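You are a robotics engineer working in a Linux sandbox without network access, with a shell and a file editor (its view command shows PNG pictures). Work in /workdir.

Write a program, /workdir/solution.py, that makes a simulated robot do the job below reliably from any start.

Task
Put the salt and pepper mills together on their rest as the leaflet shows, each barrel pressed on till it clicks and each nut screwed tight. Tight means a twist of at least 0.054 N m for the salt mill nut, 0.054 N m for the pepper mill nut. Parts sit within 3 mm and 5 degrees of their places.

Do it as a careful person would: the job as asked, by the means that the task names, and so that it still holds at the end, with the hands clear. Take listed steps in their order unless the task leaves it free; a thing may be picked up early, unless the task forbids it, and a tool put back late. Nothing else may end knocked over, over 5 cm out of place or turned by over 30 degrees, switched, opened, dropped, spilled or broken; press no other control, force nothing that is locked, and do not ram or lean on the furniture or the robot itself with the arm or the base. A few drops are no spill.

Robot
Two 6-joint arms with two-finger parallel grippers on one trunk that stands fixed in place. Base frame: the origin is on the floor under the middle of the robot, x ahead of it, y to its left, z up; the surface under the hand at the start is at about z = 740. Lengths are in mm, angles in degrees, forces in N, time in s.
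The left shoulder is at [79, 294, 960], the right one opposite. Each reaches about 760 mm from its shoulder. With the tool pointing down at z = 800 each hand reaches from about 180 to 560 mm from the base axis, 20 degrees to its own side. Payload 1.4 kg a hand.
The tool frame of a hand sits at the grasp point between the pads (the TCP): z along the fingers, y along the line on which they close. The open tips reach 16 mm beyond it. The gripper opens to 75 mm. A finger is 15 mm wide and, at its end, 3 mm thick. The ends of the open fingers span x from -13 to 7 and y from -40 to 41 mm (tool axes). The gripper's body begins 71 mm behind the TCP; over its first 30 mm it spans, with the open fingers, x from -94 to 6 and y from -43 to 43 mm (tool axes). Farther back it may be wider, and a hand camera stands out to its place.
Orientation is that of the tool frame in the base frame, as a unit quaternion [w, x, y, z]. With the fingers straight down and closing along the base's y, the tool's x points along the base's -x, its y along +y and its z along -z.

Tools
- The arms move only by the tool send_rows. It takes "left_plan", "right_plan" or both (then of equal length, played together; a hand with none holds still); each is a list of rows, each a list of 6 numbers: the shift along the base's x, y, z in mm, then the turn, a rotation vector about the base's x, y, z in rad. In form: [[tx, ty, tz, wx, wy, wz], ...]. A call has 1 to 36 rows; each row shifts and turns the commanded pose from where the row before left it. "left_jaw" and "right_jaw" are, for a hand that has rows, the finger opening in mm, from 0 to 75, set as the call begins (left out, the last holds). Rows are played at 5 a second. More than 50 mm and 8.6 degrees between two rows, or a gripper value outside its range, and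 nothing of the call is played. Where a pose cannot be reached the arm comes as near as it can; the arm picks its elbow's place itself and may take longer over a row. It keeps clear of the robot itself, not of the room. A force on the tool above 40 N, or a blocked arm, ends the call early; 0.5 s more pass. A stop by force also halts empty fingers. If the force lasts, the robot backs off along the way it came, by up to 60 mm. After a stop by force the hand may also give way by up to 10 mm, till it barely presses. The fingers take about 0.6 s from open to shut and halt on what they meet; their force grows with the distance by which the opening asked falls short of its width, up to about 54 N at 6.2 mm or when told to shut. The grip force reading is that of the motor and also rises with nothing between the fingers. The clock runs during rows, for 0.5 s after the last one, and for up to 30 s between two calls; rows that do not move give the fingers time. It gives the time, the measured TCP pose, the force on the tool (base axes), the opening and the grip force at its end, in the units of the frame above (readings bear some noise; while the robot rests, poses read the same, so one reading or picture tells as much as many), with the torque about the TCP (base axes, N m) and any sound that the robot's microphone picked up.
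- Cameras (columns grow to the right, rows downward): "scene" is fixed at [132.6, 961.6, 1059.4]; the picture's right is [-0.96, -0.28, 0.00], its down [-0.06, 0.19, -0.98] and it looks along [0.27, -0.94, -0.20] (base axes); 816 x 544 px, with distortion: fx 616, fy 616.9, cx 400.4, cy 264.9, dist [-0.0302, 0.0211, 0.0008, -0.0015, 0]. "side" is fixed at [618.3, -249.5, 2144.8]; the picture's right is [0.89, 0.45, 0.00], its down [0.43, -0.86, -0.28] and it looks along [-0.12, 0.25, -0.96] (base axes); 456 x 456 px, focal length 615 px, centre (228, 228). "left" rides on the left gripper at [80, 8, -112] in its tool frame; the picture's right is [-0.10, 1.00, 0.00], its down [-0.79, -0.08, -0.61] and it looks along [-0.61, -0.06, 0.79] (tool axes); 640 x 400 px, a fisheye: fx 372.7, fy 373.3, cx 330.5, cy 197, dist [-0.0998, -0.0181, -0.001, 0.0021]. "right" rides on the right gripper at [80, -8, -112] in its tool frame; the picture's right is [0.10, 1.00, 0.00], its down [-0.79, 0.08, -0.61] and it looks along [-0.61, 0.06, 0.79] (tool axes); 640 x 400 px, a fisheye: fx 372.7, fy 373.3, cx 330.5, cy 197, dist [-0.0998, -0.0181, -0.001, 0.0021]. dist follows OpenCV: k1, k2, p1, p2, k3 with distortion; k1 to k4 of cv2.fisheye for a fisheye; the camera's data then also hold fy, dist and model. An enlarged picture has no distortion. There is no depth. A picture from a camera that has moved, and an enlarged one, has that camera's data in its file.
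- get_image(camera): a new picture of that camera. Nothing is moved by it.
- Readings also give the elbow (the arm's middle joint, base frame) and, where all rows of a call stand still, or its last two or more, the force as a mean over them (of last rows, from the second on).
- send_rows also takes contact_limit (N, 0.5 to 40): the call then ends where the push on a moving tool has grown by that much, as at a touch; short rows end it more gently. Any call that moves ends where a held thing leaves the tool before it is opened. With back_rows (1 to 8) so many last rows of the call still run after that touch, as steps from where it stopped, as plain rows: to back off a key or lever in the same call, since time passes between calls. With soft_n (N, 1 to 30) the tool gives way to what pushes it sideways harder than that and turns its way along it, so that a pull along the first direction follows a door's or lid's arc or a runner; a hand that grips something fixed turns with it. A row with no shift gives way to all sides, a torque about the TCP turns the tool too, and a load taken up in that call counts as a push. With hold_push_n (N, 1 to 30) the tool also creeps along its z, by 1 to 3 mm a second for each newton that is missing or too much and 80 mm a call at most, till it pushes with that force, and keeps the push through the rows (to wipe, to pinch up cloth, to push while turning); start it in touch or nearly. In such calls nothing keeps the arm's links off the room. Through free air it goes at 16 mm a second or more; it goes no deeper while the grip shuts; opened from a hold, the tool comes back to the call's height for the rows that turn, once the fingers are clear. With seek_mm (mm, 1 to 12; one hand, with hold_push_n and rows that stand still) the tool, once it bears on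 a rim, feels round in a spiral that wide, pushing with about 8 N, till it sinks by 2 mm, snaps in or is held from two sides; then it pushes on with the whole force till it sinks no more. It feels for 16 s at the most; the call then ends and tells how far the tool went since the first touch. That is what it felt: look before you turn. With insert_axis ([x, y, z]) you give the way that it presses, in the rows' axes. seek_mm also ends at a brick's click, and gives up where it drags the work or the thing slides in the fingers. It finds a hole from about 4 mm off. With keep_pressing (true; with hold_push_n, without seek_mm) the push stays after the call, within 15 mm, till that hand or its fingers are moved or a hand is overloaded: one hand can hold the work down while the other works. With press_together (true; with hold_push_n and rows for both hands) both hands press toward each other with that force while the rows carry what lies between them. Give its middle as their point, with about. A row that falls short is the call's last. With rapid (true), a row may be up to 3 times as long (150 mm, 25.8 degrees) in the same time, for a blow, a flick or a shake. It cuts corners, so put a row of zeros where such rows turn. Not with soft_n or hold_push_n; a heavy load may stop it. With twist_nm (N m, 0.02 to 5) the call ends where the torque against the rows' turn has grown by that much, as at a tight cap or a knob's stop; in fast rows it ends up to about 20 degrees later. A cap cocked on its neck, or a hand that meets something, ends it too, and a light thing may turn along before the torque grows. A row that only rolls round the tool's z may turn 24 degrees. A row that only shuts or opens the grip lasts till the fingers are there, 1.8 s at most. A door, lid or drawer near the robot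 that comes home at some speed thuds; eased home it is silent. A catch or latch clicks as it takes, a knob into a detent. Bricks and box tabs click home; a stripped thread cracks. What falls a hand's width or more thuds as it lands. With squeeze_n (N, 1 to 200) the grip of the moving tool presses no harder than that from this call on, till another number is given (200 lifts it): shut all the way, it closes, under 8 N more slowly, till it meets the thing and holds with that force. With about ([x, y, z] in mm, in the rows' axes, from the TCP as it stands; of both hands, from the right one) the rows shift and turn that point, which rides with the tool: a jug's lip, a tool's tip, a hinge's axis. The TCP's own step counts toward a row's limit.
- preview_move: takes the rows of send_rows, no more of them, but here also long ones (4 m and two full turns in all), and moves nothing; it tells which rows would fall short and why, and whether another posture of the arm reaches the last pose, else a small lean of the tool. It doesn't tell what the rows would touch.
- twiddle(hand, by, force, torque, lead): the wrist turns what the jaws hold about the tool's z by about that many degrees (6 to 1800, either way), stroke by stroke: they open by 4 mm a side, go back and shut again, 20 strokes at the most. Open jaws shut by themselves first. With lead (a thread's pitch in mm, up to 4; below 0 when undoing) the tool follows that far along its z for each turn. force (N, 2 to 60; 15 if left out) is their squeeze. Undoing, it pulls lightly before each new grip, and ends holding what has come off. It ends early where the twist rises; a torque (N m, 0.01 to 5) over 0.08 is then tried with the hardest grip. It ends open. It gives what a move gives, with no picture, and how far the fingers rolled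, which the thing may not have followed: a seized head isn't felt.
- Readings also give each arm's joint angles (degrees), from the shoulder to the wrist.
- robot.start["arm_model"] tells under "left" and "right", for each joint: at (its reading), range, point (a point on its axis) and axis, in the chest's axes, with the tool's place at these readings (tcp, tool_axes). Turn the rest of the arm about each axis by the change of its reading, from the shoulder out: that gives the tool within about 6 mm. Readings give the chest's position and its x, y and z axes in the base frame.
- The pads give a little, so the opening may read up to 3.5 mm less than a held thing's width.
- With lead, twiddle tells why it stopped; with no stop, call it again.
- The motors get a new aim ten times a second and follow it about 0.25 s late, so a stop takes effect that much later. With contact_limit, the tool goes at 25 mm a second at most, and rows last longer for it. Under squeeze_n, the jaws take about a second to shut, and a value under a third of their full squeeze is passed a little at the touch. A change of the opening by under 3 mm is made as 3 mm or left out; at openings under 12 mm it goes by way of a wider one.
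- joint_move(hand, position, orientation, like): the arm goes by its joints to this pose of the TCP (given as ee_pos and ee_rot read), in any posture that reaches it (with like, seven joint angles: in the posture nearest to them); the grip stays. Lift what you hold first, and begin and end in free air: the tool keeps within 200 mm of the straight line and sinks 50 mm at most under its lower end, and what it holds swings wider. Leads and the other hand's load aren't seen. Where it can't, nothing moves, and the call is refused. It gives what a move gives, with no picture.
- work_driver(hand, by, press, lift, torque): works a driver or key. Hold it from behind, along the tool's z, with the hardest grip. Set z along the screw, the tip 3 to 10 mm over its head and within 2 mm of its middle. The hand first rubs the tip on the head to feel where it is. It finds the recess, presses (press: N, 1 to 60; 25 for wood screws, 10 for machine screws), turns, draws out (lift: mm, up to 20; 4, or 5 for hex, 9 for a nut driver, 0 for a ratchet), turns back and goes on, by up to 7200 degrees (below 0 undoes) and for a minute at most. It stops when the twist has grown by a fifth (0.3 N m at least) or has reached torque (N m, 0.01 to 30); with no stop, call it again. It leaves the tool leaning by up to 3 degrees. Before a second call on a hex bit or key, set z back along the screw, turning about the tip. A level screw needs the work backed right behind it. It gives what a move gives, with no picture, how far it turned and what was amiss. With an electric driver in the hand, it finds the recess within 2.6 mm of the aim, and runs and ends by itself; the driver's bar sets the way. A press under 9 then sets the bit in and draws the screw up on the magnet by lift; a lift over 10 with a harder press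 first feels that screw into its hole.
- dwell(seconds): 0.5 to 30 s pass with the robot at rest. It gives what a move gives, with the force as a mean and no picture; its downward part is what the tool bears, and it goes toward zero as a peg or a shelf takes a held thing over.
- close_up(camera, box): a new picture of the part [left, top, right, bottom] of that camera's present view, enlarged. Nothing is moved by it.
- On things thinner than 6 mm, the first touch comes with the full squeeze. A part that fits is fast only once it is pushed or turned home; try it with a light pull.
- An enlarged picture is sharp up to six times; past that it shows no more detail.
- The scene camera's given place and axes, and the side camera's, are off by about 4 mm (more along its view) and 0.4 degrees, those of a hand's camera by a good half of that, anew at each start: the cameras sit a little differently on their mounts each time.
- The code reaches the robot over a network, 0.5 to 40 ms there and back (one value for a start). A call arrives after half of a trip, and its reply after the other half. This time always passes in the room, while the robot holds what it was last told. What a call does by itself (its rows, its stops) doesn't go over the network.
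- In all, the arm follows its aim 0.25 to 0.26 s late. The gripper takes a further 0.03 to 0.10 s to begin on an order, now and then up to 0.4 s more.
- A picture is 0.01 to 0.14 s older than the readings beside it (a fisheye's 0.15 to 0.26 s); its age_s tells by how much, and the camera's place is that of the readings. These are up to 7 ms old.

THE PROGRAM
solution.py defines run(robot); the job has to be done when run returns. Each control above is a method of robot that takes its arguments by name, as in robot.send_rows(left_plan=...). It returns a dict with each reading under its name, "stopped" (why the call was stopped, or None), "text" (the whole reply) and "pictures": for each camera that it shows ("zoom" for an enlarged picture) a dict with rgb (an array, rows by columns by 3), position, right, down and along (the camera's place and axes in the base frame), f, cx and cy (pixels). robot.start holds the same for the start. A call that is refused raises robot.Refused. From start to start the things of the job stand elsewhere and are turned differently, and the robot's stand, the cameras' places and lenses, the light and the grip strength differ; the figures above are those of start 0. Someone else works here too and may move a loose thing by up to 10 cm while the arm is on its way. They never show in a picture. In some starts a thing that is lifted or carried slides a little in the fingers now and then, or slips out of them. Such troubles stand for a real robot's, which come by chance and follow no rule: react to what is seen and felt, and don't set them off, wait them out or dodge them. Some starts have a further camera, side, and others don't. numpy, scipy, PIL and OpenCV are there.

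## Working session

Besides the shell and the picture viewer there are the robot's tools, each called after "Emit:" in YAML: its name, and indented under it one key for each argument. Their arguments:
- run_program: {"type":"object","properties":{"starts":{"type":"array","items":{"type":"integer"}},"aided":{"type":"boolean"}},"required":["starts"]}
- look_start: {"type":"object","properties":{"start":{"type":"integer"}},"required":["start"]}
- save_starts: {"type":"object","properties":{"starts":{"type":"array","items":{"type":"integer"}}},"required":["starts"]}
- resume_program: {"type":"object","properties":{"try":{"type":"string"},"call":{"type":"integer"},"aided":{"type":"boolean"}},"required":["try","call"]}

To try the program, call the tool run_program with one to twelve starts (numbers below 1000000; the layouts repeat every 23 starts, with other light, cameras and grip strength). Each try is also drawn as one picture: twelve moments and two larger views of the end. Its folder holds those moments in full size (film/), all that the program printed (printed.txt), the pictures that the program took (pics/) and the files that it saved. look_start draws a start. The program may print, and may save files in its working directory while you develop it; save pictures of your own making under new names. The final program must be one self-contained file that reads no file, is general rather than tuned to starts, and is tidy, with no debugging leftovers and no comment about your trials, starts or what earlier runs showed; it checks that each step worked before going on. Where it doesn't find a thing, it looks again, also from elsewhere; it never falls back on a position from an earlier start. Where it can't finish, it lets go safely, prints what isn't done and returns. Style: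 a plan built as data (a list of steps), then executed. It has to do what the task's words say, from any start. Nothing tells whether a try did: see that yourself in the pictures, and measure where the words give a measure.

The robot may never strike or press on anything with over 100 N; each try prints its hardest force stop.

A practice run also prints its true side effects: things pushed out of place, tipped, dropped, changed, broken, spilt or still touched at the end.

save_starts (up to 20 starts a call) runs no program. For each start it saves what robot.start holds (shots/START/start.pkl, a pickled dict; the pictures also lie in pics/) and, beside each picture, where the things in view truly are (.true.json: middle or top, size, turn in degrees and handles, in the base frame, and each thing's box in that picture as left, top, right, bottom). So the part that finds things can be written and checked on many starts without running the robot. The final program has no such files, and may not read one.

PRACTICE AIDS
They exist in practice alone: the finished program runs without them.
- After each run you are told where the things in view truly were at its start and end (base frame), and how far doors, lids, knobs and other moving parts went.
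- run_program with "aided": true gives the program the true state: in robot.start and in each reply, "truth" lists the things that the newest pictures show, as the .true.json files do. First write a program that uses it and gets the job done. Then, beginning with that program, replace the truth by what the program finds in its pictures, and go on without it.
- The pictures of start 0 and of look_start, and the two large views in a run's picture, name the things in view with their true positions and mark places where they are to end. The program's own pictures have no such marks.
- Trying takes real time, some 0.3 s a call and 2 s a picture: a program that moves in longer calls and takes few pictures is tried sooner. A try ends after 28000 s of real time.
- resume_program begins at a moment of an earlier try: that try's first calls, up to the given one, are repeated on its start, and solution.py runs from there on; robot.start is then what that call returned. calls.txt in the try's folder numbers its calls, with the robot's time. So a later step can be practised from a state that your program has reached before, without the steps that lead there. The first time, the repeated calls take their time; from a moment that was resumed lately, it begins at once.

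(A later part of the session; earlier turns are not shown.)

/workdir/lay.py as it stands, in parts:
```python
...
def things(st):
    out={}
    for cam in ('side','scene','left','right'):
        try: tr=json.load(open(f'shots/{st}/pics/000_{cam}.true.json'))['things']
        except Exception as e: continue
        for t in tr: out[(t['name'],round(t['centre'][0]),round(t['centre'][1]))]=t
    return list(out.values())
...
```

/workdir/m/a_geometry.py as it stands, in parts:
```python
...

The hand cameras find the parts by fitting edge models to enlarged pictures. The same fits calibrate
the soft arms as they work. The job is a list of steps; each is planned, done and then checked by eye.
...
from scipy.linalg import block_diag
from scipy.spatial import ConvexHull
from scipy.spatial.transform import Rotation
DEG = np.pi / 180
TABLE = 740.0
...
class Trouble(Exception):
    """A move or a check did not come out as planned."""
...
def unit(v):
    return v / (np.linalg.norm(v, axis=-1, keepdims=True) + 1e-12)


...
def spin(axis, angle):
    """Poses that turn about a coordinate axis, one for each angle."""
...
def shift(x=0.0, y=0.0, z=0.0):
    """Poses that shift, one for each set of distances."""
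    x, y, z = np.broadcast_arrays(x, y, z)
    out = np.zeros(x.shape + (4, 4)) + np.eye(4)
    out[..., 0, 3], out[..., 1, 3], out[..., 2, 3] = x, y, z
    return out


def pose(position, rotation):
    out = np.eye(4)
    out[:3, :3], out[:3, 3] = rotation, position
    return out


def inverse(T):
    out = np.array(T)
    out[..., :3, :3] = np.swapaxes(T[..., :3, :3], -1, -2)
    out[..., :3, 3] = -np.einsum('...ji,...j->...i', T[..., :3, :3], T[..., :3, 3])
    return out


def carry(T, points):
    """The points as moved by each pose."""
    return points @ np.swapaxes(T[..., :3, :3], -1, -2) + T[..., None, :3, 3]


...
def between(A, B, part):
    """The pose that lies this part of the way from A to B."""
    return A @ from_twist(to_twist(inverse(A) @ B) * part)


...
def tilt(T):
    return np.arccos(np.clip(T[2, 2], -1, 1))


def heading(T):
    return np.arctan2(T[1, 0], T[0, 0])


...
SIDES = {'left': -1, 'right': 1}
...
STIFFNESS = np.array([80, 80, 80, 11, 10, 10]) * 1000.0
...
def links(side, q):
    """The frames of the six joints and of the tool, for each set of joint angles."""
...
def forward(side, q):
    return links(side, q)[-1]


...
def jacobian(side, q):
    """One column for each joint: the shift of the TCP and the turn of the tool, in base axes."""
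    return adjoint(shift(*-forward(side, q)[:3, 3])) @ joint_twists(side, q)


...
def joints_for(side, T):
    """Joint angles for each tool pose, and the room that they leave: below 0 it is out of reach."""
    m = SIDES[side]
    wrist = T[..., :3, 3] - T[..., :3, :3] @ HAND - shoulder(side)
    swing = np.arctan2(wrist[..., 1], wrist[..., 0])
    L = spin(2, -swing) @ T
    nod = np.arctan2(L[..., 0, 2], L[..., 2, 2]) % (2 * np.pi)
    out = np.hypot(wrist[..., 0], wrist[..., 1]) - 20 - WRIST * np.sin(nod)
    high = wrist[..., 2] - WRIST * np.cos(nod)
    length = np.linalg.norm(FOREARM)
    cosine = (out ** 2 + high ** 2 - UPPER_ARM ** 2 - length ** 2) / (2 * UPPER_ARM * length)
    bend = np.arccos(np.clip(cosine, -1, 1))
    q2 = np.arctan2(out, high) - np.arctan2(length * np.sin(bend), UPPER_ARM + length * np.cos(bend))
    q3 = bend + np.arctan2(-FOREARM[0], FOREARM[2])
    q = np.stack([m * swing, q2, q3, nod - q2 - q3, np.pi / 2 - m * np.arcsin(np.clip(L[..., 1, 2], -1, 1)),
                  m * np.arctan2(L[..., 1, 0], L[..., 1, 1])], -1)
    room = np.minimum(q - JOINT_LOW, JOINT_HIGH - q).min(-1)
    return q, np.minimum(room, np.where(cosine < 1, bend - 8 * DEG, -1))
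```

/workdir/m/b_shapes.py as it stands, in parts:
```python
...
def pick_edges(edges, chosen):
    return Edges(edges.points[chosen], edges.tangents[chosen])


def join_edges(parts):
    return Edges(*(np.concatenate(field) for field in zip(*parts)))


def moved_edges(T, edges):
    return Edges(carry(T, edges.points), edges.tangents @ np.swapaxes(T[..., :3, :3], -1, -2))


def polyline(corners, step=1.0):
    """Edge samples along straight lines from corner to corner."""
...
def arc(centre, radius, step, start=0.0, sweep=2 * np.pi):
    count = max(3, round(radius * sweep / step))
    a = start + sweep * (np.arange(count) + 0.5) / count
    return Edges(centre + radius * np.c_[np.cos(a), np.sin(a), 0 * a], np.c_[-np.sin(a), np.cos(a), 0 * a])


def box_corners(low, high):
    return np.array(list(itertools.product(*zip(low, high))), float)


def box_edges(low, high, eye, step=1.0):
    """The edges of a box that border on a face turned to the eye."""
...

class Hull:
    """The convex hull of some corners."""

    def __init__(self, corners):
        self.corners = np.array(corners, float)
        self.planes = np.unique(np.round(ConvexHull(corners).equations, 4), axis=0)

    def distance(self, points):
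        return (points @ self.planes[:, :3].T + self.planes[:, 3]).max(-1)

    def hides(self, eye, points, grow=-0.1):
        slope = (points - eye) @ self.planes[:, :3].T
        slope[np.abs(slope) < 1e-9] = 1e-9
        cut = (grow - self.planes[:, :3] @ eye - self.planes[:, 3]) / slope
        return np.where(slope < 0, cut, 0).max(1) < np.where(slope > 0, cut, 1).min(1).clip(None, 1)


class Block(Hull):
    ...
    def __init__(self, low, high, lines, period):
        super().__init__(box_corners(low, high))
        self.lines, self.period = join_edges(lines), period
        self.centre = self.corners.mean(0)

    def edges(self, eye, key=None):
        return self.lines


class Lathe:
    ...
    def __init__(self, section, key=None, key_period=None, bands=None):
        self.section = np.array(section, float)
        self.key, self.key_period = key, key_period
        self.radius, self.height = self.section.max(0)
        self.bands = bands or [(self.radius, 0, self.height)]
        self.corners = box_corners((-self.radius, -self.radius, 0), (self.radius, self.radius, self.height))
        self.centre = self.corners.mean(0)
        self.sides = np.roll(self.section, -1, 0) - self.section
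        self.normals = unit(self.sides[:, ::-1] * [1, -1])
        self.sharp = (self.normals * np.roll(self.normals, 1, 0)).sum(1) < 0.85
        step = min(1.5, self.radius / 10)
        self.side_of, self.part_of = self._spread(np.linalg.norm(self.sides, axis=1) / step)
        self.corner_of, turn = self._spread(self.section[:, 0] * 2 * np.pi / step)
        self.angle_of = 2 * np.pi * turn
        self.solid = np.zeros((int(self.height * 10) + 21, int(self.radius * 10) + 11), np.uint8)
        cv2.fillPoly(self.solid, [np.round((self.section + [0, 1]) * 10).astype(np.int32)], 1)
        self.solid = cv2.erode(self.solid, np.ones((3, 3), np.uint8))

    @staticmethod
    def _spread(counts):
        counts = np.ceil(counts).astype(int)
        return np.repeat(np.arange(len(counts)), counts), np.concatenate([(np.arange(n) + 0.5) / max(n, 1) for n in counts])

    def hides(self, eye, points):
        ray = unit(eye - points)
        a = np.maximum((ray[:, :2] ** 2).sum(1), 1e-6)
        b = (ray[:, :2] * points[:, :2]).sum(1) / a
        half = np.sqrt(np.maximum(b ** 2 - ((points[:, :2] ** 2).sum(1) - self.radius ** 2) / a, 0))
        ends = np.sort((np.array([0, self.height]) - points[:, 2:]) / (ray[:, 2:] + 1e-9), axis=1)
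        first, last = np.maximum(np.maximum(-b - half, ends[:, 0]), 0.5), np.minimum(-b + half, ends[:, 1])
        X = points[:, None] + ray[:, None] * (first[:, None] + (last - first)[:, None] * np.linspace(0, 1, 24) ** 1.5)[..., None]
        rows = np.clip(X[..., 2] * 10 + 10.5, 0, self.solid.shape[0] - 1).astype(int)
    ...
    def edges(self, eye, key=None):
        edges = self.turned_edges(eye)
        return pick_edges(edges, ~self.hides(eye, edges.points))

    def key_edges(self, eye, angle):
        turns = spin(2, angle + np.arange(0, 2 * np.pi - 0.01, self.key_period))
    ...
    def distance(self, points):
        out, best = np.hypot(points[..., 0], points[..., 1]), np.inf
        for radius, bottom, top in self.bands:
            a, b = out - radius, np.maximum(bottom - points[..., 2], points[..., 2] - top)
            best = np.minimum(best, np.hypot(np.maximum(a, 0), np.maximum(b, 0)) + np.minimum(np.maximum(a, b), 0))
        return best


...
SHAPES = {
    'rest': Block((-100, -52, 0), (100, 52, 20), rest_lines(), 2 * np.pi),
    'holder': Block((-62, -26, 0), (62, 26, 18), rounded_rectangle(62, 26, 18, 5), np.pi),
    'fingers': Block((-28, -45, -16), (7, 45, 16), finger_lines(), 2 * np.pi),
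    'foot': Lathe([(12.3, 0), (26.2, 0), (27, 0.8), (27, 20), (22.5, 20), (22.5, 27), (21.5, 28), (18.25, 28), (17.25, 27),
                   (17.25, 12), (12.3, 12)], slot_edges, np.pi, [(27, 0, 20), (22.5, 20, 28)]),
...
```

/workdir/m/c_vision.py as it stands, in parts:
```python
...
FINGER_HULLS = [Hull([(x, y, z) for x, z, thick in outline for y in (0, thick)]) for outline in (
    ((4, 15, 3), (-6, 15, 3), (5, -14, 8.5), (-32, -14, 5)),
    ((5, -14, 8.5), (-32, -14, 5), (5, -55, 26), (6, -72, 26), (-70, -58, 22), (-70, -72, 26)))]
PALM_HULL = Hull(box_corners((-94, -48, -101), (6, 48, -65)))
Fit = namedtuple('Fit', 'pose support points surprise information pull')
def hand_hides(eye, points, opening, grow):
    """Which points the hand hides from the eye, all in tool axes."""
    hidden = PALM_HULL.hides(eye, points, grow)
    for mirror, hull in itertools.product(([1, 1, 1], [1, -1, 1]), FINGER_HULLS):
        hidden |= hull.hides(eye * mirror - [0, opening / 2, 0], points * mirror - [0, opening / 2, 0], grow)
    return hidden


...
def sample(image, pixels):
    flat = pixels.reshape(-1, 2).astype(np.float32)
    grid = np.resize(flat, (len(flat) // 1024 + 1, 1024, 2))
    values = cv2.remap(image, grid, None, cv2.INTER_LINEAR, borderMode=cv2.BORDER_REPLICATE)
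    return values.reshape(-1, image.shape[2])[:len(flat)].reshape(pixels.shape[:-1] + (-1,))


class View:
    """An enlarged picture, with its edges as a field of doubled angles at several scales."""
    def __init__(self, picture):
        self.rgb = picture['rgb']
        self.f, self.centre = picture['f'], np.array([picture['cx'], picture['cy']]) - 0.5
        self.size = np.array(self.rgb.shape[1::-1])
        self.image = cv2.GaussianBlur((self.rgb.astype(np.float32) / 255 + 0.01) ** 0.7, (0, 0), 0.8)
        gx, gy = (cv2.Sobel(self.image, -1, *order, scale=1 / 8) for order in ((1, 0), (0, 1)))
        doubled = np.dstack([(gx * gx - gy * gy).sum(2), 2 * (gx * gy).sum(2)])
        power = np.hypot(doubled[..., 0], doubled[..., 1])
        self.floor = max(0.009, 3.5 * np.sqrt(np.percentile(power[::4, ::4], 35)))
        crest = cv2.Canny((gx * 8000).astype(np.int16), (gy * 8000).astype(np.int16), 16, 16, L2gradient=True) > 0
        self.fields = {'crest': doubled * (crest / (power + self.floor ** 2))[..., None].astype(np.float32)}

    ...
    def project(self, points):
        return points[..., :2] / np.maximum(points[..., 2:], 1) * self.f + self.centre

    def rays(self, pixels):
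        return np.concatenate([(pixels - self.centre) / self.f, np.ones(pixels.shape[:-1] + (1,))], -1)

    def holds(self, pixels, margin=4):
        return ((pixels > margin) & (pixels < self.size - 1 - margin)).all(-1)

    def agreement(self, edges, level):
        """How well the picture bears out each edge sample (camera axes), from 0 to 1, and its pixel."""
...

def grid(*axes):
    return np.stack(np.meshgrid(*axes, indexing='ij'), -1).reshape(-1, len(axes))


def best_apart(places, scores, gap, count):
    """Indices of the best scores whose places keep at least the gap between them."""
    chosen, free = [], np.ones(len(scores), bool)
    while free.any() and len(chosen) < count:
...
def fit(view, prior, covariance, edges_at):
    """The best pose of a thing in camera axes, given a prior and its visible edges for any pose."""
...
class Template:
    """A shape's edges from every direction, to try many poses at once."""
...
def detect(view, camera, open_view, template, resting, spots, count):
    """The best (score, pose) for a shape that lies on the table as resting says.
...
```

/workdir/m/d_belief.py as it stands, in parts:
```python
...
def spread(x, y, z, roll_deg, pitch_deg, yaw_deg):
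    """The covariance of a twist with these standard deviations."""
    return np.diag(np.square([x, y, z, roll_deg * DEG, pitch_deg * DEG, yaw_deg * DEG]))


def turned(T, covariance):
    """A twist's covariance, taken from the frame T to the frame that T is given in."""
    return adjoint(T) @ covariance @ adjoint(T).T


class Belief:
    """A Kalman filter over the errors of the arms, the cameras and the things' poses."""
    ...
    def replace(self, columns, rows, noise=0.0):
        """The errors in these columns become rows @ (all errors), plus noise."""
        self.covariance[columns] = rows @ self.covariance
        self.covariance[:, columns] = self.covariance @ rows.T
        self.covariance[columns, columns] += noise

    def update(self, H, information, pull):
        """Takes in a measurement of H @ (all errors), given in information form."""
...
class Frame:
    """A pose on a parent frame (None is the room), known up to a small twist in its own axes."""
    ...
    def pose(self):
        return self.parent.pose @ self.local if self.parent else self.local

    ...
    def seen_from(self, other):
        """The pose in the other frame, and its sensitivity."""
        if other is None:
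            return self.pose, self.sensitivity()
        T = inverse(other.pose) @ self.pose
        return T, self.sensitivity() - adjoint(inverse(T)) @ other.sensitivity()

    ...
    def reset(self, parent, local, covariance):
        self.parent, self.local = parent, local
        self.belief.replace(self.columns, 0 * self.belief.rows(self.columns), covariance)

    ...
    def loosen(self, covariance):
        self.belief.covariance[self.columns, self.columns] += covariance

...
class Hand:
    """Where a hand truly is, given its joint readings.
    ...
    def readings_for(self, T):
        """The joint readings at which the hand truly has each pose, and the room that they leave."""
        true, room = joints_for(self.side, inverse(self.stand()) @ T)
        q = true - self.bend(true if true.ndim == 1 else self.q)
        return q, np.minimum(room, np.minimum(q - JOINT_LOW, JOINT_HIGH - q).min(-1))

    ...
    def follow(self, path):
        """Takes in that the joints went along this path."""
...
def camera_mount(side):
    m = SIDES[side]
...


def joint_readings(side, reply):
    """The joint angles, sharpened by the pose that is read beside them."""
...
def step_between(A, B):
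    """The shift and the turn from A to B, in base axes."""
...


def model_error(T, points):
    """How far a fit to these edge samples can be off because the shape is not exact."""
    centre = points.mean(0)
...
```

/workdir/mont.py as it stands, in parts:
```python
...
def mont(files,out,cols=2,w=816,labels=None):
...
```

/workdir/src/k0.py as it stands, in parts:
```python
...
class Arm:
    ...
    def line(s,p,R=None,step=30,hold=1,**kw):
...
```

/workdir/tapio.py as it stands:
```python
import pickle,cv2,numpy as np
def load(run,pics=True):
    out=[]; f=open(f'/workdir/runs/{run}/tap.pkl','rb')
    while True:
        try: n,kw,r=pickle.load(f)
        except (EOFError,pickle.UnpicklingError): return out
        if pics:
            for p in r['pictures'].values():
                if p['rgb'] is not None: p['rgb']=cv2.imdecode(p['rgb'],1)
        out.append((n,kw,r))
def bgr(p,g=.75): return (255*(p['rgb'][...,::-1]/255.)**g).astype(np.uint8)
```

View /workdir/pics/m.png

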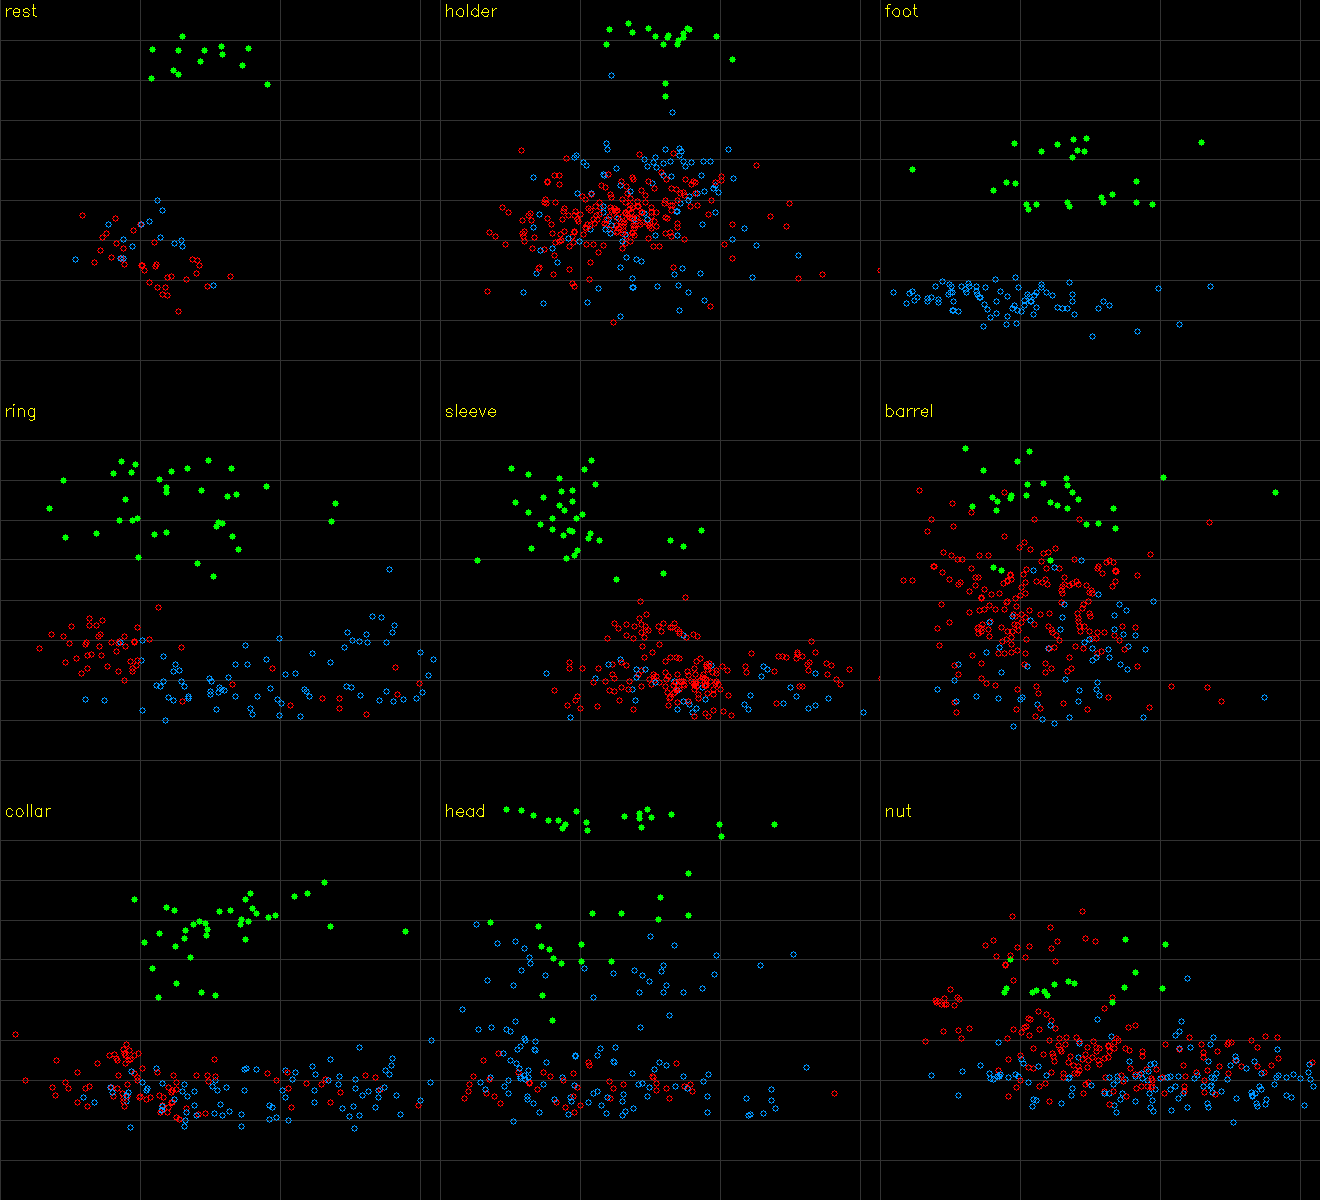

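```bash
cd /workdir && cat > t_det3.py <<'E'
import sys,pickle; sys.path.insert(0,'m')
from d_belief import *
from tapio import *; from mont import mont
D=pickle.load(open('survey.pkl','rb')); rows=[r for r in pickle.load(open('det.pkl','rb')) if r[6]>.6]; ims=[]; lab=[]
sel=sorted([r for r in rows if r[2]=='barrel' and r[7]!='T'],key=lambda r:-r[5])[:8]+sorted([r for r in rows if r[2]=='barrel' and r[7]=='T'],key=lambda r:r[5])[:4]+sorted([r for r in rows if r[2]=='nut' and r[7]!='T'],key=lambda r:-r[5])[:32:2]+sorted([r for r in rows if r[2]=='head' and r[7]=='T'],key=lambda r:r[5])[:4]
for r in sel:
    s,p,cam,M,q=D[r[0]][0][r[1]]; X=carry(inverse(cam),r[8][None])[0]; u=X[:2]/X[2]*p['f']+[p['cx'],p['cy']]; K=240/(SHAPES[r[2]].height*2.2*p['f']/X[2])
    ims.append(cv2.warpAffine(bgr(p),np.array([[K,0,120-K*u[0]],[0,K,120-K*u[1]]]),(240,240))); lab.append(f'{r[7]} {r[3]:.2f} {r[5]:.2f} s{r[0][9:]}')
mont(ims,'pics/m.png',8,220,lab)
for t in 'TF': print(t,sorted(round(r[3],2) for r in rows if r[2]=='barrel' and r[7]==t)[::1 if t=='T' else -1][:14])
E
python3 t_det3.py
```

```text
T [np.float32(0.52), np.float32(0.56), np.float32(0.59), np.float32(0.6), np.float32(0.61), np.float32(0.64), np.float32(0.67), np.float32(0.68), np.float32(0.7), np.float32(0.74), np.float32(0.75), np.float32(0.75), np.float32(0.75), np.float32(0.76)]
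F [np.float32(0.61), np.float32(0.61), np.float32(0.6), np.float32(0.6), np.float32(0.6), np.float32(0.6), np.float32(0.6), np.float32(0.59), np.float32(0.59), np.float32(0.59), np.float32(0.59), np.float32(0.58), np.float32(0.58), np.float32(0.58)]
```

View /workdir/pics/m.png

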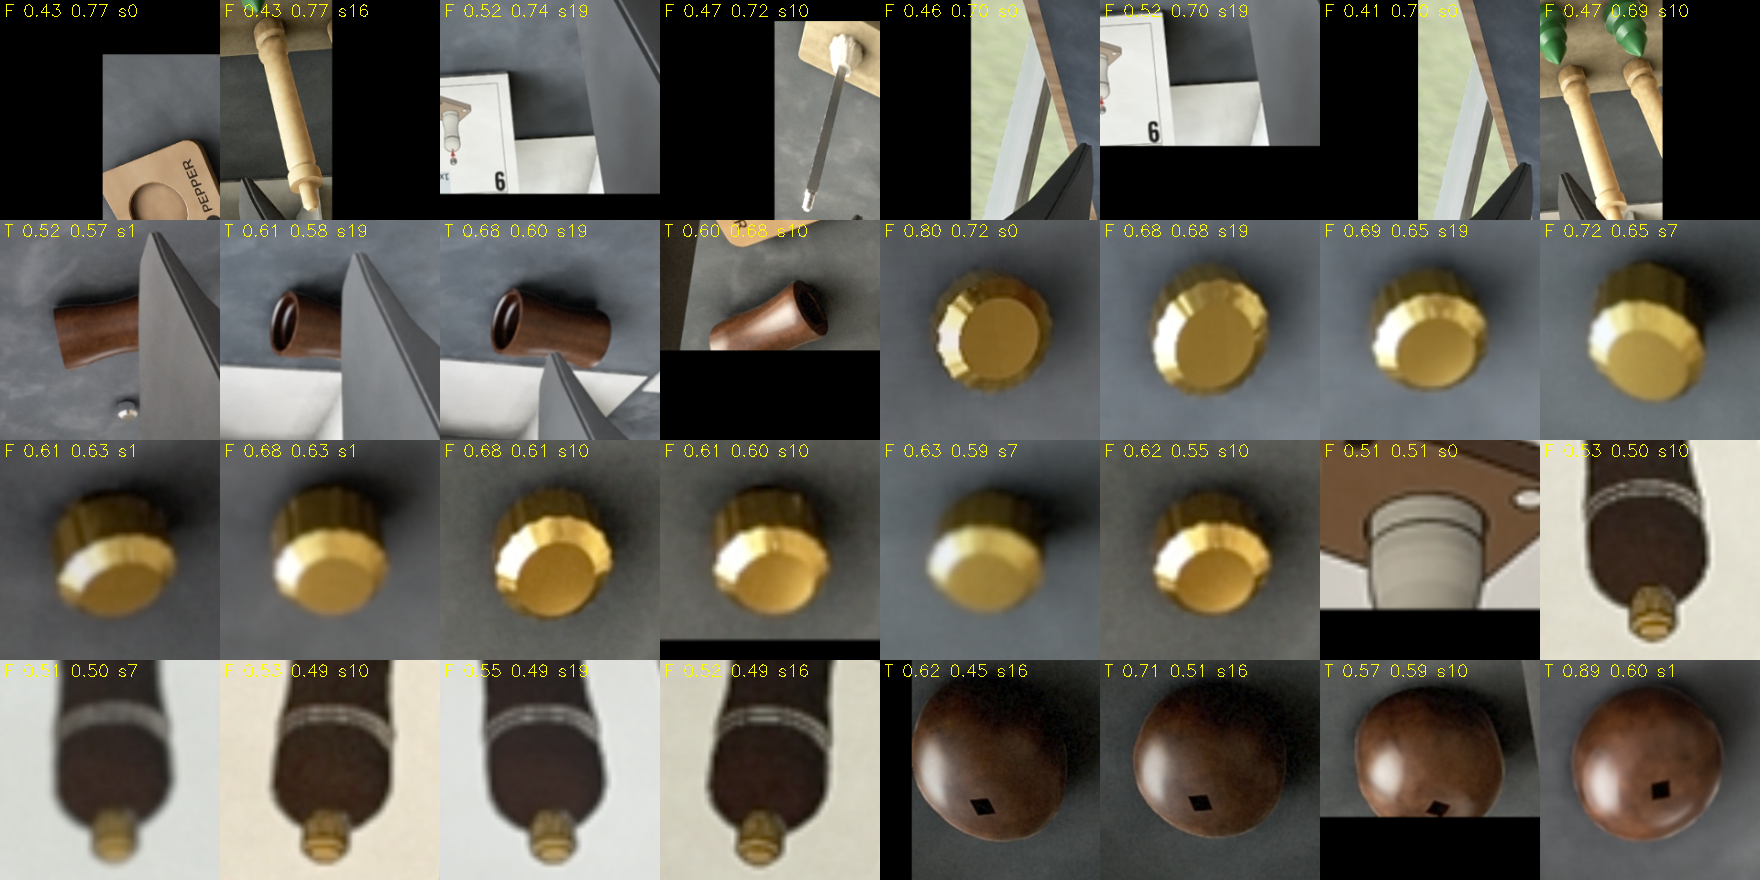

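```bash
cd /workdir
python3 - <<'E'
s=open('m/b_shapes.py').read()
s=s.replace('''class Hull:
''','''def evened(edges, eye, centre, step):
    """One sample at the most for each small cell of the view from the eye."""
    cells = np.round(unit(edges.points - eye) * np.linalg.norm(eye - centre) / step) @ [1, 4e3, 16e6]
    return pick_edges(edges, np.sort(np.unique(cells, return_index=True)[1]))


class Hull:
''',1)
s=s.replace('''        self.centre = self.corners.mean(0)

    def edges(self, eye, key=None):
        return self.lines
''','''        self.centre, self.restings = self.corners.mean(0), [np.eye(4)]
        self.skin = grid(*(np.linspace(a, b, round((b - a) / 10) + 1) for a, b in zip(low[:2], high[:2])), high[2:])

    def edges(self, eye, key=None):
        return self.lines
''')
s=s.replace('''        step = min(1.5, self.radius / 10)
        self.side_of, self.part_of = self._spread(np.linalg.norm(self.sides, axis=1) / step)
        self.corner_of, turn = self._spread(self.section[:, 0] * 2 * np.pi / step)
''','''        self.step = min(1.3, self.radius / 12)
        self.side_of, self.part_of = self._spread(np.linalg.norm(self.sides, axis=1) / self.step)
        self.corner_of, turn = self._spread(self.section[:, 0] * 2 * np.pi / self.step)
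''')
s=s.replace('''        self.solid = cv2.erode(self.solid, np.ones((3, 3), np.uint8))
''','''        self.solid = cv2.erode(self.solid, np.ones((3, 3), np.uint8))
        self.skin = np.concatenate([arc((0, 0, z), radius, 9).points for radius, bottom, top in self.bands
                                    for z in np.linspace(bottom, top, int((top - bottom) / 9) + 2)])
        self.restings = self._restings()

    def _restings(self):
        """The ways in which it can lie on a level top, upright first."""
        heights, radii = np.nonzero(self.solid)
        balance = np.array([0, np.average(heights, weights=radii) / 10 - 1])
        hull, poses = ConvexHull(np.r_[self.section, self.section * [-1, 1]]), []
        for (a, b), (out, up, offset) in zip(hull.points[hull.simplices], hull.equations):
            if out > -1e-6 and (balance - a) @ (b - a) > 0 > (balance - b) @ (b - a):
                poses.append(shift(z=-offset) @ spin(1, np.arctan2(abs(out), -up)))
        return [shift(x=-carry(T, self.centre[None])[0, 0]) @ T for T in sorted(poses, key=tilt)]
''')
s=s.replace('''        return pick_edges(edges, ~self.hides(eye, edges.points))

    def key_edges''','''        return evened(pick_edges(edges, ~self.hides(eye, edges.points)), eye, self.centre, self.step)

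    def key_edges''')
s=s.replace('''def box_corners(low, high):
    return np.array(list(itertools.product(*zip(low, high))), float)
''','''def grid(*axes):
    return np.stack(np.meshgrid(*axes, indexing='ij'), -1).reshape(-1, len(axes))


def box_corners(low, high):
    return grid(*zip(low, high)).astype(float)
''')
open('m/b_shapes.py','w').write(s)
s=open('m/c_vision.py').read()
s=s.replace('''def grid(*axes):
    return np.stack(np.meshgrid(*axes, indexing='ij'), -1).reshape(-1, len(axes))


''','')
s=s.replace('''    ((4, 15, 3), (-6, 15, 3), (5, -14, 8.5), (-32, -14, 5)),
    ((5, -14, 8.5), (-32, -14, 5), (5, -55, 26), (6, -72, 26), (-70, -58, 22), (-70, -72, 26)))]''','''    ((5.5, 15, 2.8), (-6.5, 14, 2.8), (6.5, -14, 7), (-27, -14, 5)),
    ((6.5, -14, 7), (-27, -14, 5), (6, -55, 24), (6, -71, 24), (-70, -58, 20), (-70, -71, 24)))]''')
s=s.replace("PALM_HULL = Hull(box_corners((-94, -48, -101), (6, 48, -65)))","PALM_HULL = Hull(box_corners((-94, -45, -101), (6, 45, -70)))")
s=s.replace('''        crest = cv2.Canny''','''        self.contrast = np.sqrt(power)
        crest = cv2.Canny''')
open('m/c_vision.py','w').write(s)
E
cat > m/e_arm.py <<'E'
from d_belief import *


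# ---------------------------------------------------------------- one arm: its moves and its pictures

GRIP_POINT = np.array([-1.0, 0, 8])
WIDE_BOX = [180, 0, 480, 300]


def paced(side, corners, pace):
    """Rows of joint angles along a path through the corners; they start and end gently."""
    dense = np.concatenate([np.linspace(a, b, 12, endpoint=False) for a, b in itertools.pairwise(corners)] + [corners[-1:]])
    T = forward(side, dense)
    moves = np.linalg.norm(np.diff(T[:, :3, 3], axis=0), axis=1)
    turns = Rotation.from_matrix(T[1:, :3, :3] @ np.swapaxes(T[:-1, :3, :3], 1, 2)).magnitude()
    along = np.r_[0, np.cumsum(np.maximum(moves, 330 * np.maximum(turns, np.abs(np.diff(dense, axis=0)).max(1))) + 1e-6)]
    count = int(along[-1] / pace) + 3
    speeds = np.minimum(np.minimum(np.arange(1, count + 1), np.arange(count, 0, -1) - 0.4), 3)
    marks = np.cumsum(speeds) / speeds.sum() * along[-1]
    return np.array([np.interp(marks, along, joint) for joint in dense.T]).T


class Arm:
    def __init__(self, robot, belief, side):
        self.robot, self.side, self.reply = robot, side, robot.start
        self.hand = Hand(belief, side, joint_readings(side, robot.start))
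        self.aim = forward(side, self.hand.q)
        self.lens = robot.start['pictures'][side]
        mount = camera_mount(side)
        mount[:3, 3] = carry(inverse(self.aim), self.lens['position'][None])[0]
        self.camera = Frame(belief, self.hand, mount, spread(2.3, 2.3, 2.3, 0.3, 0.3, 0.3))
        self.held, self.parked, self.clicked = None, False, False

    @property
    def opening(self):
        return self.reply[f'{self.side}_opening']

    @property
    def wrench(self):
        force = self.reply.get(f'{self.side}_mean force', self.reply[f'{self.side}_force'])
        return np.r_[force, 1000 * np.array(self.reply[f'{self.side}_moment'])]

    def play(self, path, jaw=None, **options):
        """Plays joint angles, one row each, and takes in the readings."""
        if jaw is not None:
            options[f'{self.side}_jaw'] = float(np.clip(jaw, 0, 75))
        for part in np.array_split(np.array(path), (len(path) + 35) // 36):
            poses = [self.aim, *forward(self.side, part)]
            rows = [step_between(a, b).round(6).tolist() for a, b in itertools.pairwise(poses)]
            self.reply = self.robot.send_rows(**{f'{self.side}_plan': rows}, **options)
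            self.aim, self.parked = poses[-1], False
            self.clicked |= 'click' in self.reply['text']
            q = joint_readings(self.side, self.reply)
            if self.reply['stopped'] or 'out of reach' in self.reply['text']:
                self.hand.follow([q])
                self.aim = forward(self.side, q)
                raise Trouble(f'the {self.side} arm was stopped: {self.reply["stopped"] or "out of reach"}')
            self.hand.follow(part - part[-1] + q)

    def hold(self, rows, **options):
        self.play([joints_for(self.side, self.aim)[0]] * rows, **options)

    def rebase(self, part=0.8):
        """Counts from where the arm has come to rest, so that the next move makes up for its lag."""
        self.aim = between(self.aim, forward(self.side, self.hand.q), part)

    def joints(self, T, push=None):
        """The joint angles to ask for so that the hand has the pose while it gives the push (a wrench)."""
        q, room = self.hand.readings_for(T)
        if room < 0:
            raise Trouble(f'a pose is beyond the reach of the {self.side} arm')
        return q if push is None else q + jacobian(self.side, q).T @ push / STIFFNESS

    def move(self, corners, pace=32, **options):
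        self.play(paced(self.side, np.array([joints_for(self.side, self.aim)[0], *corners]), pace), **options)

    def glide(self, T, pace=12, **options):
        """Moves the hand along a straight line."""
        start = self.hand.pose
        count = int(np.linalg.norm(T[:3, 3] - start[:3, 3]) / 15) + 1
        self.move([self.joints(between(start, T, (k + 1) / count)) for k in range(count)], pace, **options)

    def miss(self, T, point=GRIP_POINT):
        """How far a point of the hand is from where the pose would put it."""
        return (carry(self.hand.pose, point[None]) - carry(T, point[None]))[0]

    def settle(self, T, point=GRIP_POINT, tolerance=0.7):
        """Works the hand onto a pose in free air, against the friction of its joints."""
        for _ in range(6):
            if np.linalg.norm(self.miss(T, point)) < tolerance:
                return
            self.rebase()
            self.play([self.joints(T)])

    def picture(self, points=None):
        """An enlarged picture that holds the points, or a wide one."""
        box = WIDE_BOX
        if points is not None:
            seen = carry(inverse(self.camera.pose), points)
            flat = np.clip(seen[:, :2] / np.maximum(seen[:, 2:], 10), (-0.9, -0.6), (0.9, 0.4))
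            half = max(0.55 * np.ptp(flat, axis=0).max(), 50 / max(seen[:, 2].mean(), 100), 0.15)
            middle = (flat.min(0) + flat.max(0)) / 2
            middle[1] = max(middle[1], half - 0.62)
            lens = self.lens
            K = np.array([[lens['f'], 0, lens['cx']], [0, lens['fy'], lens['cy']], [0, 0, 1]])
            corners = cv2.fisheye.distortPoints((middle + half * grid([-1, 1], [-1, 1]))[None], K, lens['dist'])[0]
            box = [corners[:2, 0].mean(), corners[::2, 1].mean(), corners[2:, 0].mean(), corners[1::2, 1].mean()]
            box = np.clip(np.round(box), 0, [640, 400] * 2).astype(int).tolist()
        return View(self.robot.close_up(camera=self.side, box=box)['pictures']['zoom'])
E
cat > m/f_scene.py <<'E'
from e_arm import *


# ---------------------------------------------------------------- the things on the table

TEMPLATES = {kind: Template(shape) for kind, shape in SHAPES.items() if kind != 'fingers'}
TABLE_CELLS = grid(np.arange(180, 840, 10.0), np.arange(-640, 641, 10.0), [TABLE])
KEY_STEP = 0.5 * DEG
Sighting = namedtuple('Sighting', 'kind pose support evidence')


def lying(T, shift_mm, turn_deg):
    """The covariance, in its own axes, of a thing that rests on the table in about this pose."""
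    level = inverse(T) @ shift(*T[:3, 3])
    turn_deg *= 1 if tilt(T) > 0.1 else 0.5
    return turned(level, spread(shift_mm, shift_mm, 0.2, 0.15, 0.15, turn_deg))


class Thing(Frame):
    """A thing with its pose. Its doubt is how it may have been displaced since it was last seen."""

    def __init__(self, belief):
        super().__init__(belief, None, np.eye(4), np.zeros((6, 6)))

    def become(self, kind, parent, local, covariance, doubt):
        self.kind, self.shape, self.doubt = kind, SHAPES[kind], doubt
        self.reset(parent, local, covariance)
        self.votes = np.zeros(round((self.shape.key_period or KEY_STEP) / KEY_STEP))
        self.supports, self.tones = [], []

    @property
    def key(self):
        """The angle of its slots, lugs or square in its own axes."""
        return self.votes.argmax() * KEY_STEP

    @property
    def keyed_pose(self):
        return self.pose @ spin(2, self.key)

    @property
    def centre(self):
        return carry(self.pose, self.shape.centre[None])[0]

    @property
    def corners(self):
        return carry(self.pose, self.shape.corners)

    def edges(self, T):
        return self.shape.edges(inverse(T)[:3, 3], self.key if self.votes.any() else None)


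class Scene:
    """All things found so far, and the looking that finds and follows them."""

    def __init__(self):
        self.belief = Belief()
        self.things, self.spare = [], Thing(self.belief)
        self.busy = np.full(len(TABLE_CELLS), np.inf)

    def of_kind(self, kind):
        return [thing for thing in self.things if thing.kind == kind]

    def add(self, kind, parent, local, covariance, doubt):
        thing, self.spare = self.spare, Thing(self.belief)
        thing.become(kind, parent, local, covariance, doubt)
        self.things.append(thing)
        return thing

    def unhidden(self, arm, view, thing):
        """A function that keeps those of a thing's edges that neither the hand nor another thing hides."""
        to_camera, mount = inverse(arm.camera.pose), arm.camera.local
        sight = unit(thing.centre - arm.camera.pose[:3, 3])
        others = [(other.shape, inverse(to_camera @ other.pose)) for other in self.things if other is not thing
                  and np.linalg.norm(np.cross(other.centre - thing.centre, sight))
                  < np.linalg.norm(other.shape.corners[-1] - other.shape.centre) + np.linalg.norm(thing.shape.corners[-1] - thing.shape.centre)]

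        def keep(T, edges):
            seen = carry(T, edges.points)
            shown = view.holds(view.project(seen))
            if thing.kind != 'fingers':
                shown &= ~hand_hides(mount[:3, 3], carry(mount, seen), arm.opening, 0.7)
            for shape, back in others:
                if shown.any():
                    shown[shown] = ~shape.hides(back[:3, 3], carry(back, seen[shown]))
            return pick_edges(edges, shown)

        return keep

    def measure(self, arm, view, thing, doubt=0.0, least_shown=0.0):
        """The fit of a thing in the view, or None if too little of it shows."""
        T, H = thing.seen_from(arm.camera)
        if not view.holds(view.project(carry(T, thing.shape.skin))).any():
            return None
        keep, whole = self.unhidden(arm, view, thing), thing.edges(T)
        points = keep(T, whole).points
        if len(points) < max(25, least_shown * len(whole.points)):
            return None
        covariance = H @ self.belief.covariance @ H.T + model_error(T, points) + doubt
        return fit(view, T, covariance, lambda T: keep(T, thing.edges(T)))

    def observe(self, arm, view, thing, least_shown=0.15):
        """Takes in what the view shows of a thing: True if it is there, False if not, None if it cannot tell."""
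        found = self.measure(arm, view, thing, 0.0, least_shown)
        if found is None:
            return None
        displaced = self.measure(arm, view, thing, thing.doubt)
        moved = displaced is not None and displaced.support > found.support + (0.07 if found.surprise < 20 else -0.03)
        found = displaced if moved else found
        thing.supports.append(found.support)
        note('observe', arm, view, thing, found, moved)
        if found.support < (0.38 if moved else 0.28):
            return False
        if moved:
            thing.loosen(thing.doubt)
        softened = np.linalg.inv(np.eye(6) + found.information @ model_error(found.pose, found.points))
        self.belief.update(thing.seen_from(arm.camera)[1], softened @ found.information, softened @ found.pull)
        if thing.shape.key_period:
            self.read_key(arm, view, thing, found.pose)
        return True

    def read_key(self, arm, view, thing, T):
        keep, eye, votes = self.unhidden(arm, view, thing), inverse(T)[:3, 3], []
        near = T @ spin(2, np.arange(-6, 6) * KEY_STEP)
        for angle in np.arange(6, len(thing.votes), 12) * KEY_STEP:
            edges = keep(T, thing.shape.key_edges(eye, angle))
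            votes.append((view.agreement(moved_edges(near, edges), 1)[0] - 0.2).sum(1) if len(edges.points) else np.zeros(12))
        votes = gaussian_filter1d(np.concatenate(votes), 1.2, mode='wrap')
        thing.votes = 0.7 * thing.votes + np.maximum(votes - np.median(votes), 0) * min(1, view.f / T[2, 3] / 6)
        note('key', view, thing, T, votes)

    def read_tone(self, arm, view, thing):
        """Notes how pale the thing is beside its surroundings: white and silver are high, the others low."""
        T = inverse(arm.camera.pose) @ thing.pose
        eye, (radius, bottom, top) = inverse(T)[:3, 3], thing.shape.bands[0]
        wall = join_edges([arc((0, 0, bottom + part * (top - bottom)), 0.85 * radius, 1.0, np.arctan2(eye[1], eye[0]) - 1, 2)
                           for part in (0.4, 0.6, 0.8, 0.95)])
        around = arc((*thing.centre[:2], TABLE), np.ptp(thing.shape.corners[:, 0]) + 5, 2.0)
        tones = []
        for points in (carry(T, wall.points), carry(inverse(arm.camera.pose), around.points)):
            red, green, blue = np.median(sample(view.image, view.project(points)), axis=0)
            tones.append(np.log(green) - 6 * (red - blue) / (red + blue))
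        thing.tones.append(tones[0] - tones[1])

    def look(self, arm, *things, frame=None):
        """Takes a close picture of the things and takes it in; tells for each whether it is there."""
        view = arm.picture(np.concatenate([thing.corners for thing in things]) if frame is None else frame)
        for rest in set(self.of_kind('rest')) - set(things):
            self.observe(arm, view, rest)
        return [self.observe(arm, view, thing) for thing in things]

    def see_fingers(self, arm):
        """Places the camera on its hand by where it sees the open fingers."""
        self.spare.become('fingers', arm.hand, np.eye(4), spread(0.1, 0.1, 0.1, 0.05, 0.05, 0.05), 0.0)
        return self.observe(arm, arm.picture(self.spare.corners), self.spare)

    def sightings(self, arm, view, restings, near=None):
        """What the view seems to show besides the known things, best first."""
        camera, mount, found = arm.camera.pose, arm.camera.local, []
        cells = grid(*(np.arange(4.0, size, 8) for size in view.size[::-1]))[:, ::-1]
        open_view = ~hand_hides(mount[:3, 3], carry(mount, 300 * view.rays(cells)), arm.opening, 3).reshape(view.size[1] // 8, -1)
        low, high = (TABLE_CELLS[0], TABLE_CELLS[-1]) if near is None else (near - 30, near + 30)

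        def spots(step):
            places = grid(np.arange(low[0], high[0], step), np.arange(low[1], high[1], step), [TABLE + 10])
            seen = carry(inverse(camera), places)
            pixels = view.project(seen)
            shown = view.holds(pixels, 10) & (seen[:, 2] < 600)
            columns, rows = (pixels[shown] // 8).astype(int).T
            return places[shown][open_view[rows, columns], :2]

        for kind, resting in restings:
            for score, T in detect(view, camera, open_view, TEMPLATES[kind], resting, spots, 5 if near is None else 2):
                self.spare.become(kind, None, T, lying(T, 1.5, 2), 0.0)
                if score > 0.33 and not self.explained(self.spare.centre, camera[:3, 3]):
                    good = self.measure(arm, view, self.spare, 0.0, 0.65)
                    if good and good.support > 0.36:
                        length = np.sqrt(len(good.points) * getattr(self.spare.shape, 'step', 2.0))
                        found.append(Sighting(kind, camera @ good.pose, good.support, (good.support - 0.25) * length))
        return sorted(found, key=lambda sighting: -sighting.evidence)

    def explained(self, point, eye):
        """Whether a known thing is at the point or in front of it."""
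        ray = point + unit(eye - point) * np.arange(0, 200, 4.0)[:, None]
        return any(thing.shape.distance(carry(inverse(thing.pose), ray)).min() < 2 for thing in self.things)

    def scan(self, arm, restings, rivals):
        """Looks from where the arm is for new things that lie in one of these ways, and adds them."""
        view = arm.picture()
        for thing in sorted(self.things, key=lambda thing: -len(thing.shape.skin)):
            self.observe(arm, view, thing, 0.6)
        self.map_table(arm, view)
        tried = []
        for hint in self.sightings(arm, view, restings):
            shape = SHAPES[hint.kind]
            centre = carry(hint.pose, shape.centre[None])[0]
            if hint.support < LIKELY.get(hint.kind, 0.42) or self.explained(centre, arm.camera.pose[:3, 3]) \
                    or any(np.linalg.norm(centre - other) < 15 for other in tried):
                continue
            tried.append(centre)
            close = arm.picture(carry(hint.pose, shape.corners))
            best = self.sightings(arm, close, rivals, centre)
            note('inspect', hint, best, close)
            if best and best[0].support > LIKELY.get(best[0].kind, 0.42):
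                T = self.laid(best[0].kind, best[0].pose)
                thing = self.add(best[0].kind, None, T, lying(T, 6, 3), lying(T, 8, 6))
                self.observe(arm, close, thing)
                if thing.shape.round:
                    self.read_tone(arm, close, thing)
                elif thing.kind == 'holder':
                    self.find_shafts(arm, thing)

    @staticmethod
    def laid(kind, T):
        """The pose nearest to T in which a thing of this kind rests on the table."""
        shape = SHAPES[kind]
        resting = min(shape.restings, key=lambda R: abs(tilt(R) - tilt(T)))
        centre = carry(T, shape.centre[None])[0]
        bearing = np.arctan2(T[1, 2], T[0, 2]) if abs(resting[2, 2]) < 0.999 else heading(T @ inverse(resting))
        level = shift(centre[0], centre[1], TABLE) @ spin(2, bearing) @ resting
        return level @ spin(2, heading(inverse(level) @ T))

    def find_shafts(self, arm, holder):
        for x in (-32, 32):
            shaft = self.add('shaft', holder, shift(x, 0, 13), spread(0.5, 0.5, 0.3, 1, 1, 0), spread(1, 1, 1, 2, 2, 0))
            view = arm.picture(shaft.corners)
            self.observe(arm, view, shaft)
            self.read_tone(arm, view, shaft)

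    def map_table(self, arm, view):
        """Keeps, for each cell of the table, the least contrast that any view showed round it."""
        seen, mount = carry(inverse(arm.camera.pose), TABLE_CELLS), arm.camera.local
        pixels = view.project(seen)
        shown = view.holds(pixels, 12) & (seen[:, 2] < 600) & ~hand_hides(mount[:3, 3], carry(mount, seen), arm.opening, 6)
        contrast = cv2.dilate(cv2.blur(view.contrast, (3, 3)), np.ones((21, 21), np.uint8))
        columns, rows = pixels[shown].astype(int).T
        self.busy[shown] = np.minimum(self.busy[shown], contrast[rows, columns])


LIKELY = {'rest': 0.6, 'holder': 0.62, 'barrel': 0.5}
E
sed -i 's/^from scipy.spatial import ConvexHull/from scipy.ndimage import gaussian_filter1d\nfrom scipy.spatial import ConvexHull/' m/a_geometry.py
cat > t_a.py <<'E'
import sys; sys.path.insert(0,'m')
from f_scene import *
np.set_printoptions(precision=1,suppress=True,linewidth=200)
for k,s in SHAPES.items(): print(k,len(s.skin),[(round(tilt(T)/DEG),T[:3,3]) for T in s.restings])
E
python3 t_a.py
```

```text
rest 231 [(0, array([0., 0., 0.]))]
holder 78 [(0, array([0., 0., 0.]))]
fingers 50 [(0, array([0., 0., 0.]))]
foot 108 [(0, array([0., 0., 0.])), (90, array([-14.,   0.,  27.])), (123, array([-11.8,   0. ,  33.5])), (180, array([-0.,  0., 28.]))]
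shaft 86 [(0, array([0., 0., 0.])), (93, array([-74.9,   0. ,  11.5])), (180, array([ -0.,   0., 150.]))]
ring 78 [(0, array([0., 0., 0.])), (90, array([-11.,   0.,  17.])), (180, array([-0.,  0., 22.]))]
sleeve 20 [(0, array([0., 0., 0.])), (90, array([-11. ,   0. ,   7.5])), (180, array([-0.,  0., 22.]))]
barrel 249 [(0, array([0., 0., 0.])), (91, array([-42. ,   0. ,  27.3])), (180, array([-0.,  0., 84.]))]
collar 69 [(0, array([0., 0., 0.])), (90, array([-9.5,  0. , 21. ])), (180, array([-0.,  0., 19.]))]
head 108 [(0, array([0., 0., 0.])), (89, array([-18. ,   0. ,  25.7])), (97, array([-17.8,   0. ,  28. ])), (110, array([-16.9,   0. ,  31.3])), (177, array([-0.9,  0. , 36. ]))]
nut 28 [(0, array([0., 0., 0.])), (63, array([-8. ,  0. ,  6.5])), (90, array([-9. ,  0. ,  9.8])), (133, array([-6.6,  0. , 17.4])), (180, array([-0.,  0., 18.]))]
```

```bash
cd /workdir && cat > t_arm.py <<'E'
import sys,pickle; sys.path.insert(0,'m')
from d_belief import *
from mont import mont
ims=[]
for st in (0,3,5):
    r=pickle.load(open(f'shots/{st}/start.pkl','rb')); p=r['pictures']['scene']; R=np.array([p['right'],p['down'],p['along']]); U,_,Vt=np.linalg.svd(R); R=U@Vt
    im=cv2.resize((255*(p['rgb'][...,::-1]/255.)**.55).astype(np.uint8),None,fx=2,fy=2,interpolation=cv2.INTER_CUBIC)
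    def pr(X): Y=(np.atleast_2d(X)-p['position'])@R.T; return (Y[:,:2]/Y[:,2:]*p['f']+[p['cx'],p['cy']])*2, 2*p['f']/Y[:,2]
    us=[]
    for s in SIDES:
        F=links(s,joint_readings(s,r))
        for k,c,rad in ((2,(-60,0,70),36),(2,(-60,0,130),36),(2,(-60,0,190),36),(3,(0,0,0),42),(3,(-55,0,74),40),(3,(0,0,74),40)):
            u,k2=pr(carry(F[k],np.array([c],float))); cv2.circle(im,tuple(u[0].astype(int)),int(rad*k2[0]),(0,255,0),1); us.append(u[0])
        for lo,hi in (((-94,-45,-101),(6,45,-70)),((-75,-30,-190),(-13,30,-101)),((-20,-14,-136),(70,14,-114)),((63,-23,-136),(98,23,-97))):
            for u in pr(carry(F[-1],box_edges(np.array(lo),np.array(hi),np.array([1e3,1e3,1e3]),4).points))[0]: cv2.circle(im,tuple(u.astype(int)),1,(0,255,255),-1)
    for x in (60,160):
        for z in (740,850,900):
            for u in pr(polyline([(x,-400,z),(x,400,z)],20).points)[0]: cv2.circle(im,tuple(u.astype(int)),1,(0,0,255),-1)
    c=np.mean(us,0).astype(int); x0=int(np.clip(c[0]-450,0,1632-900)); y0=int(np.clip(c[1]-250,0,1088-760)); ims.append(im[y0:y0+760,x0:x0+900])
mont(ims[:2],'pics/m.png',2,900)
E
python3 t_arm.py
```

```text
(no output)
```

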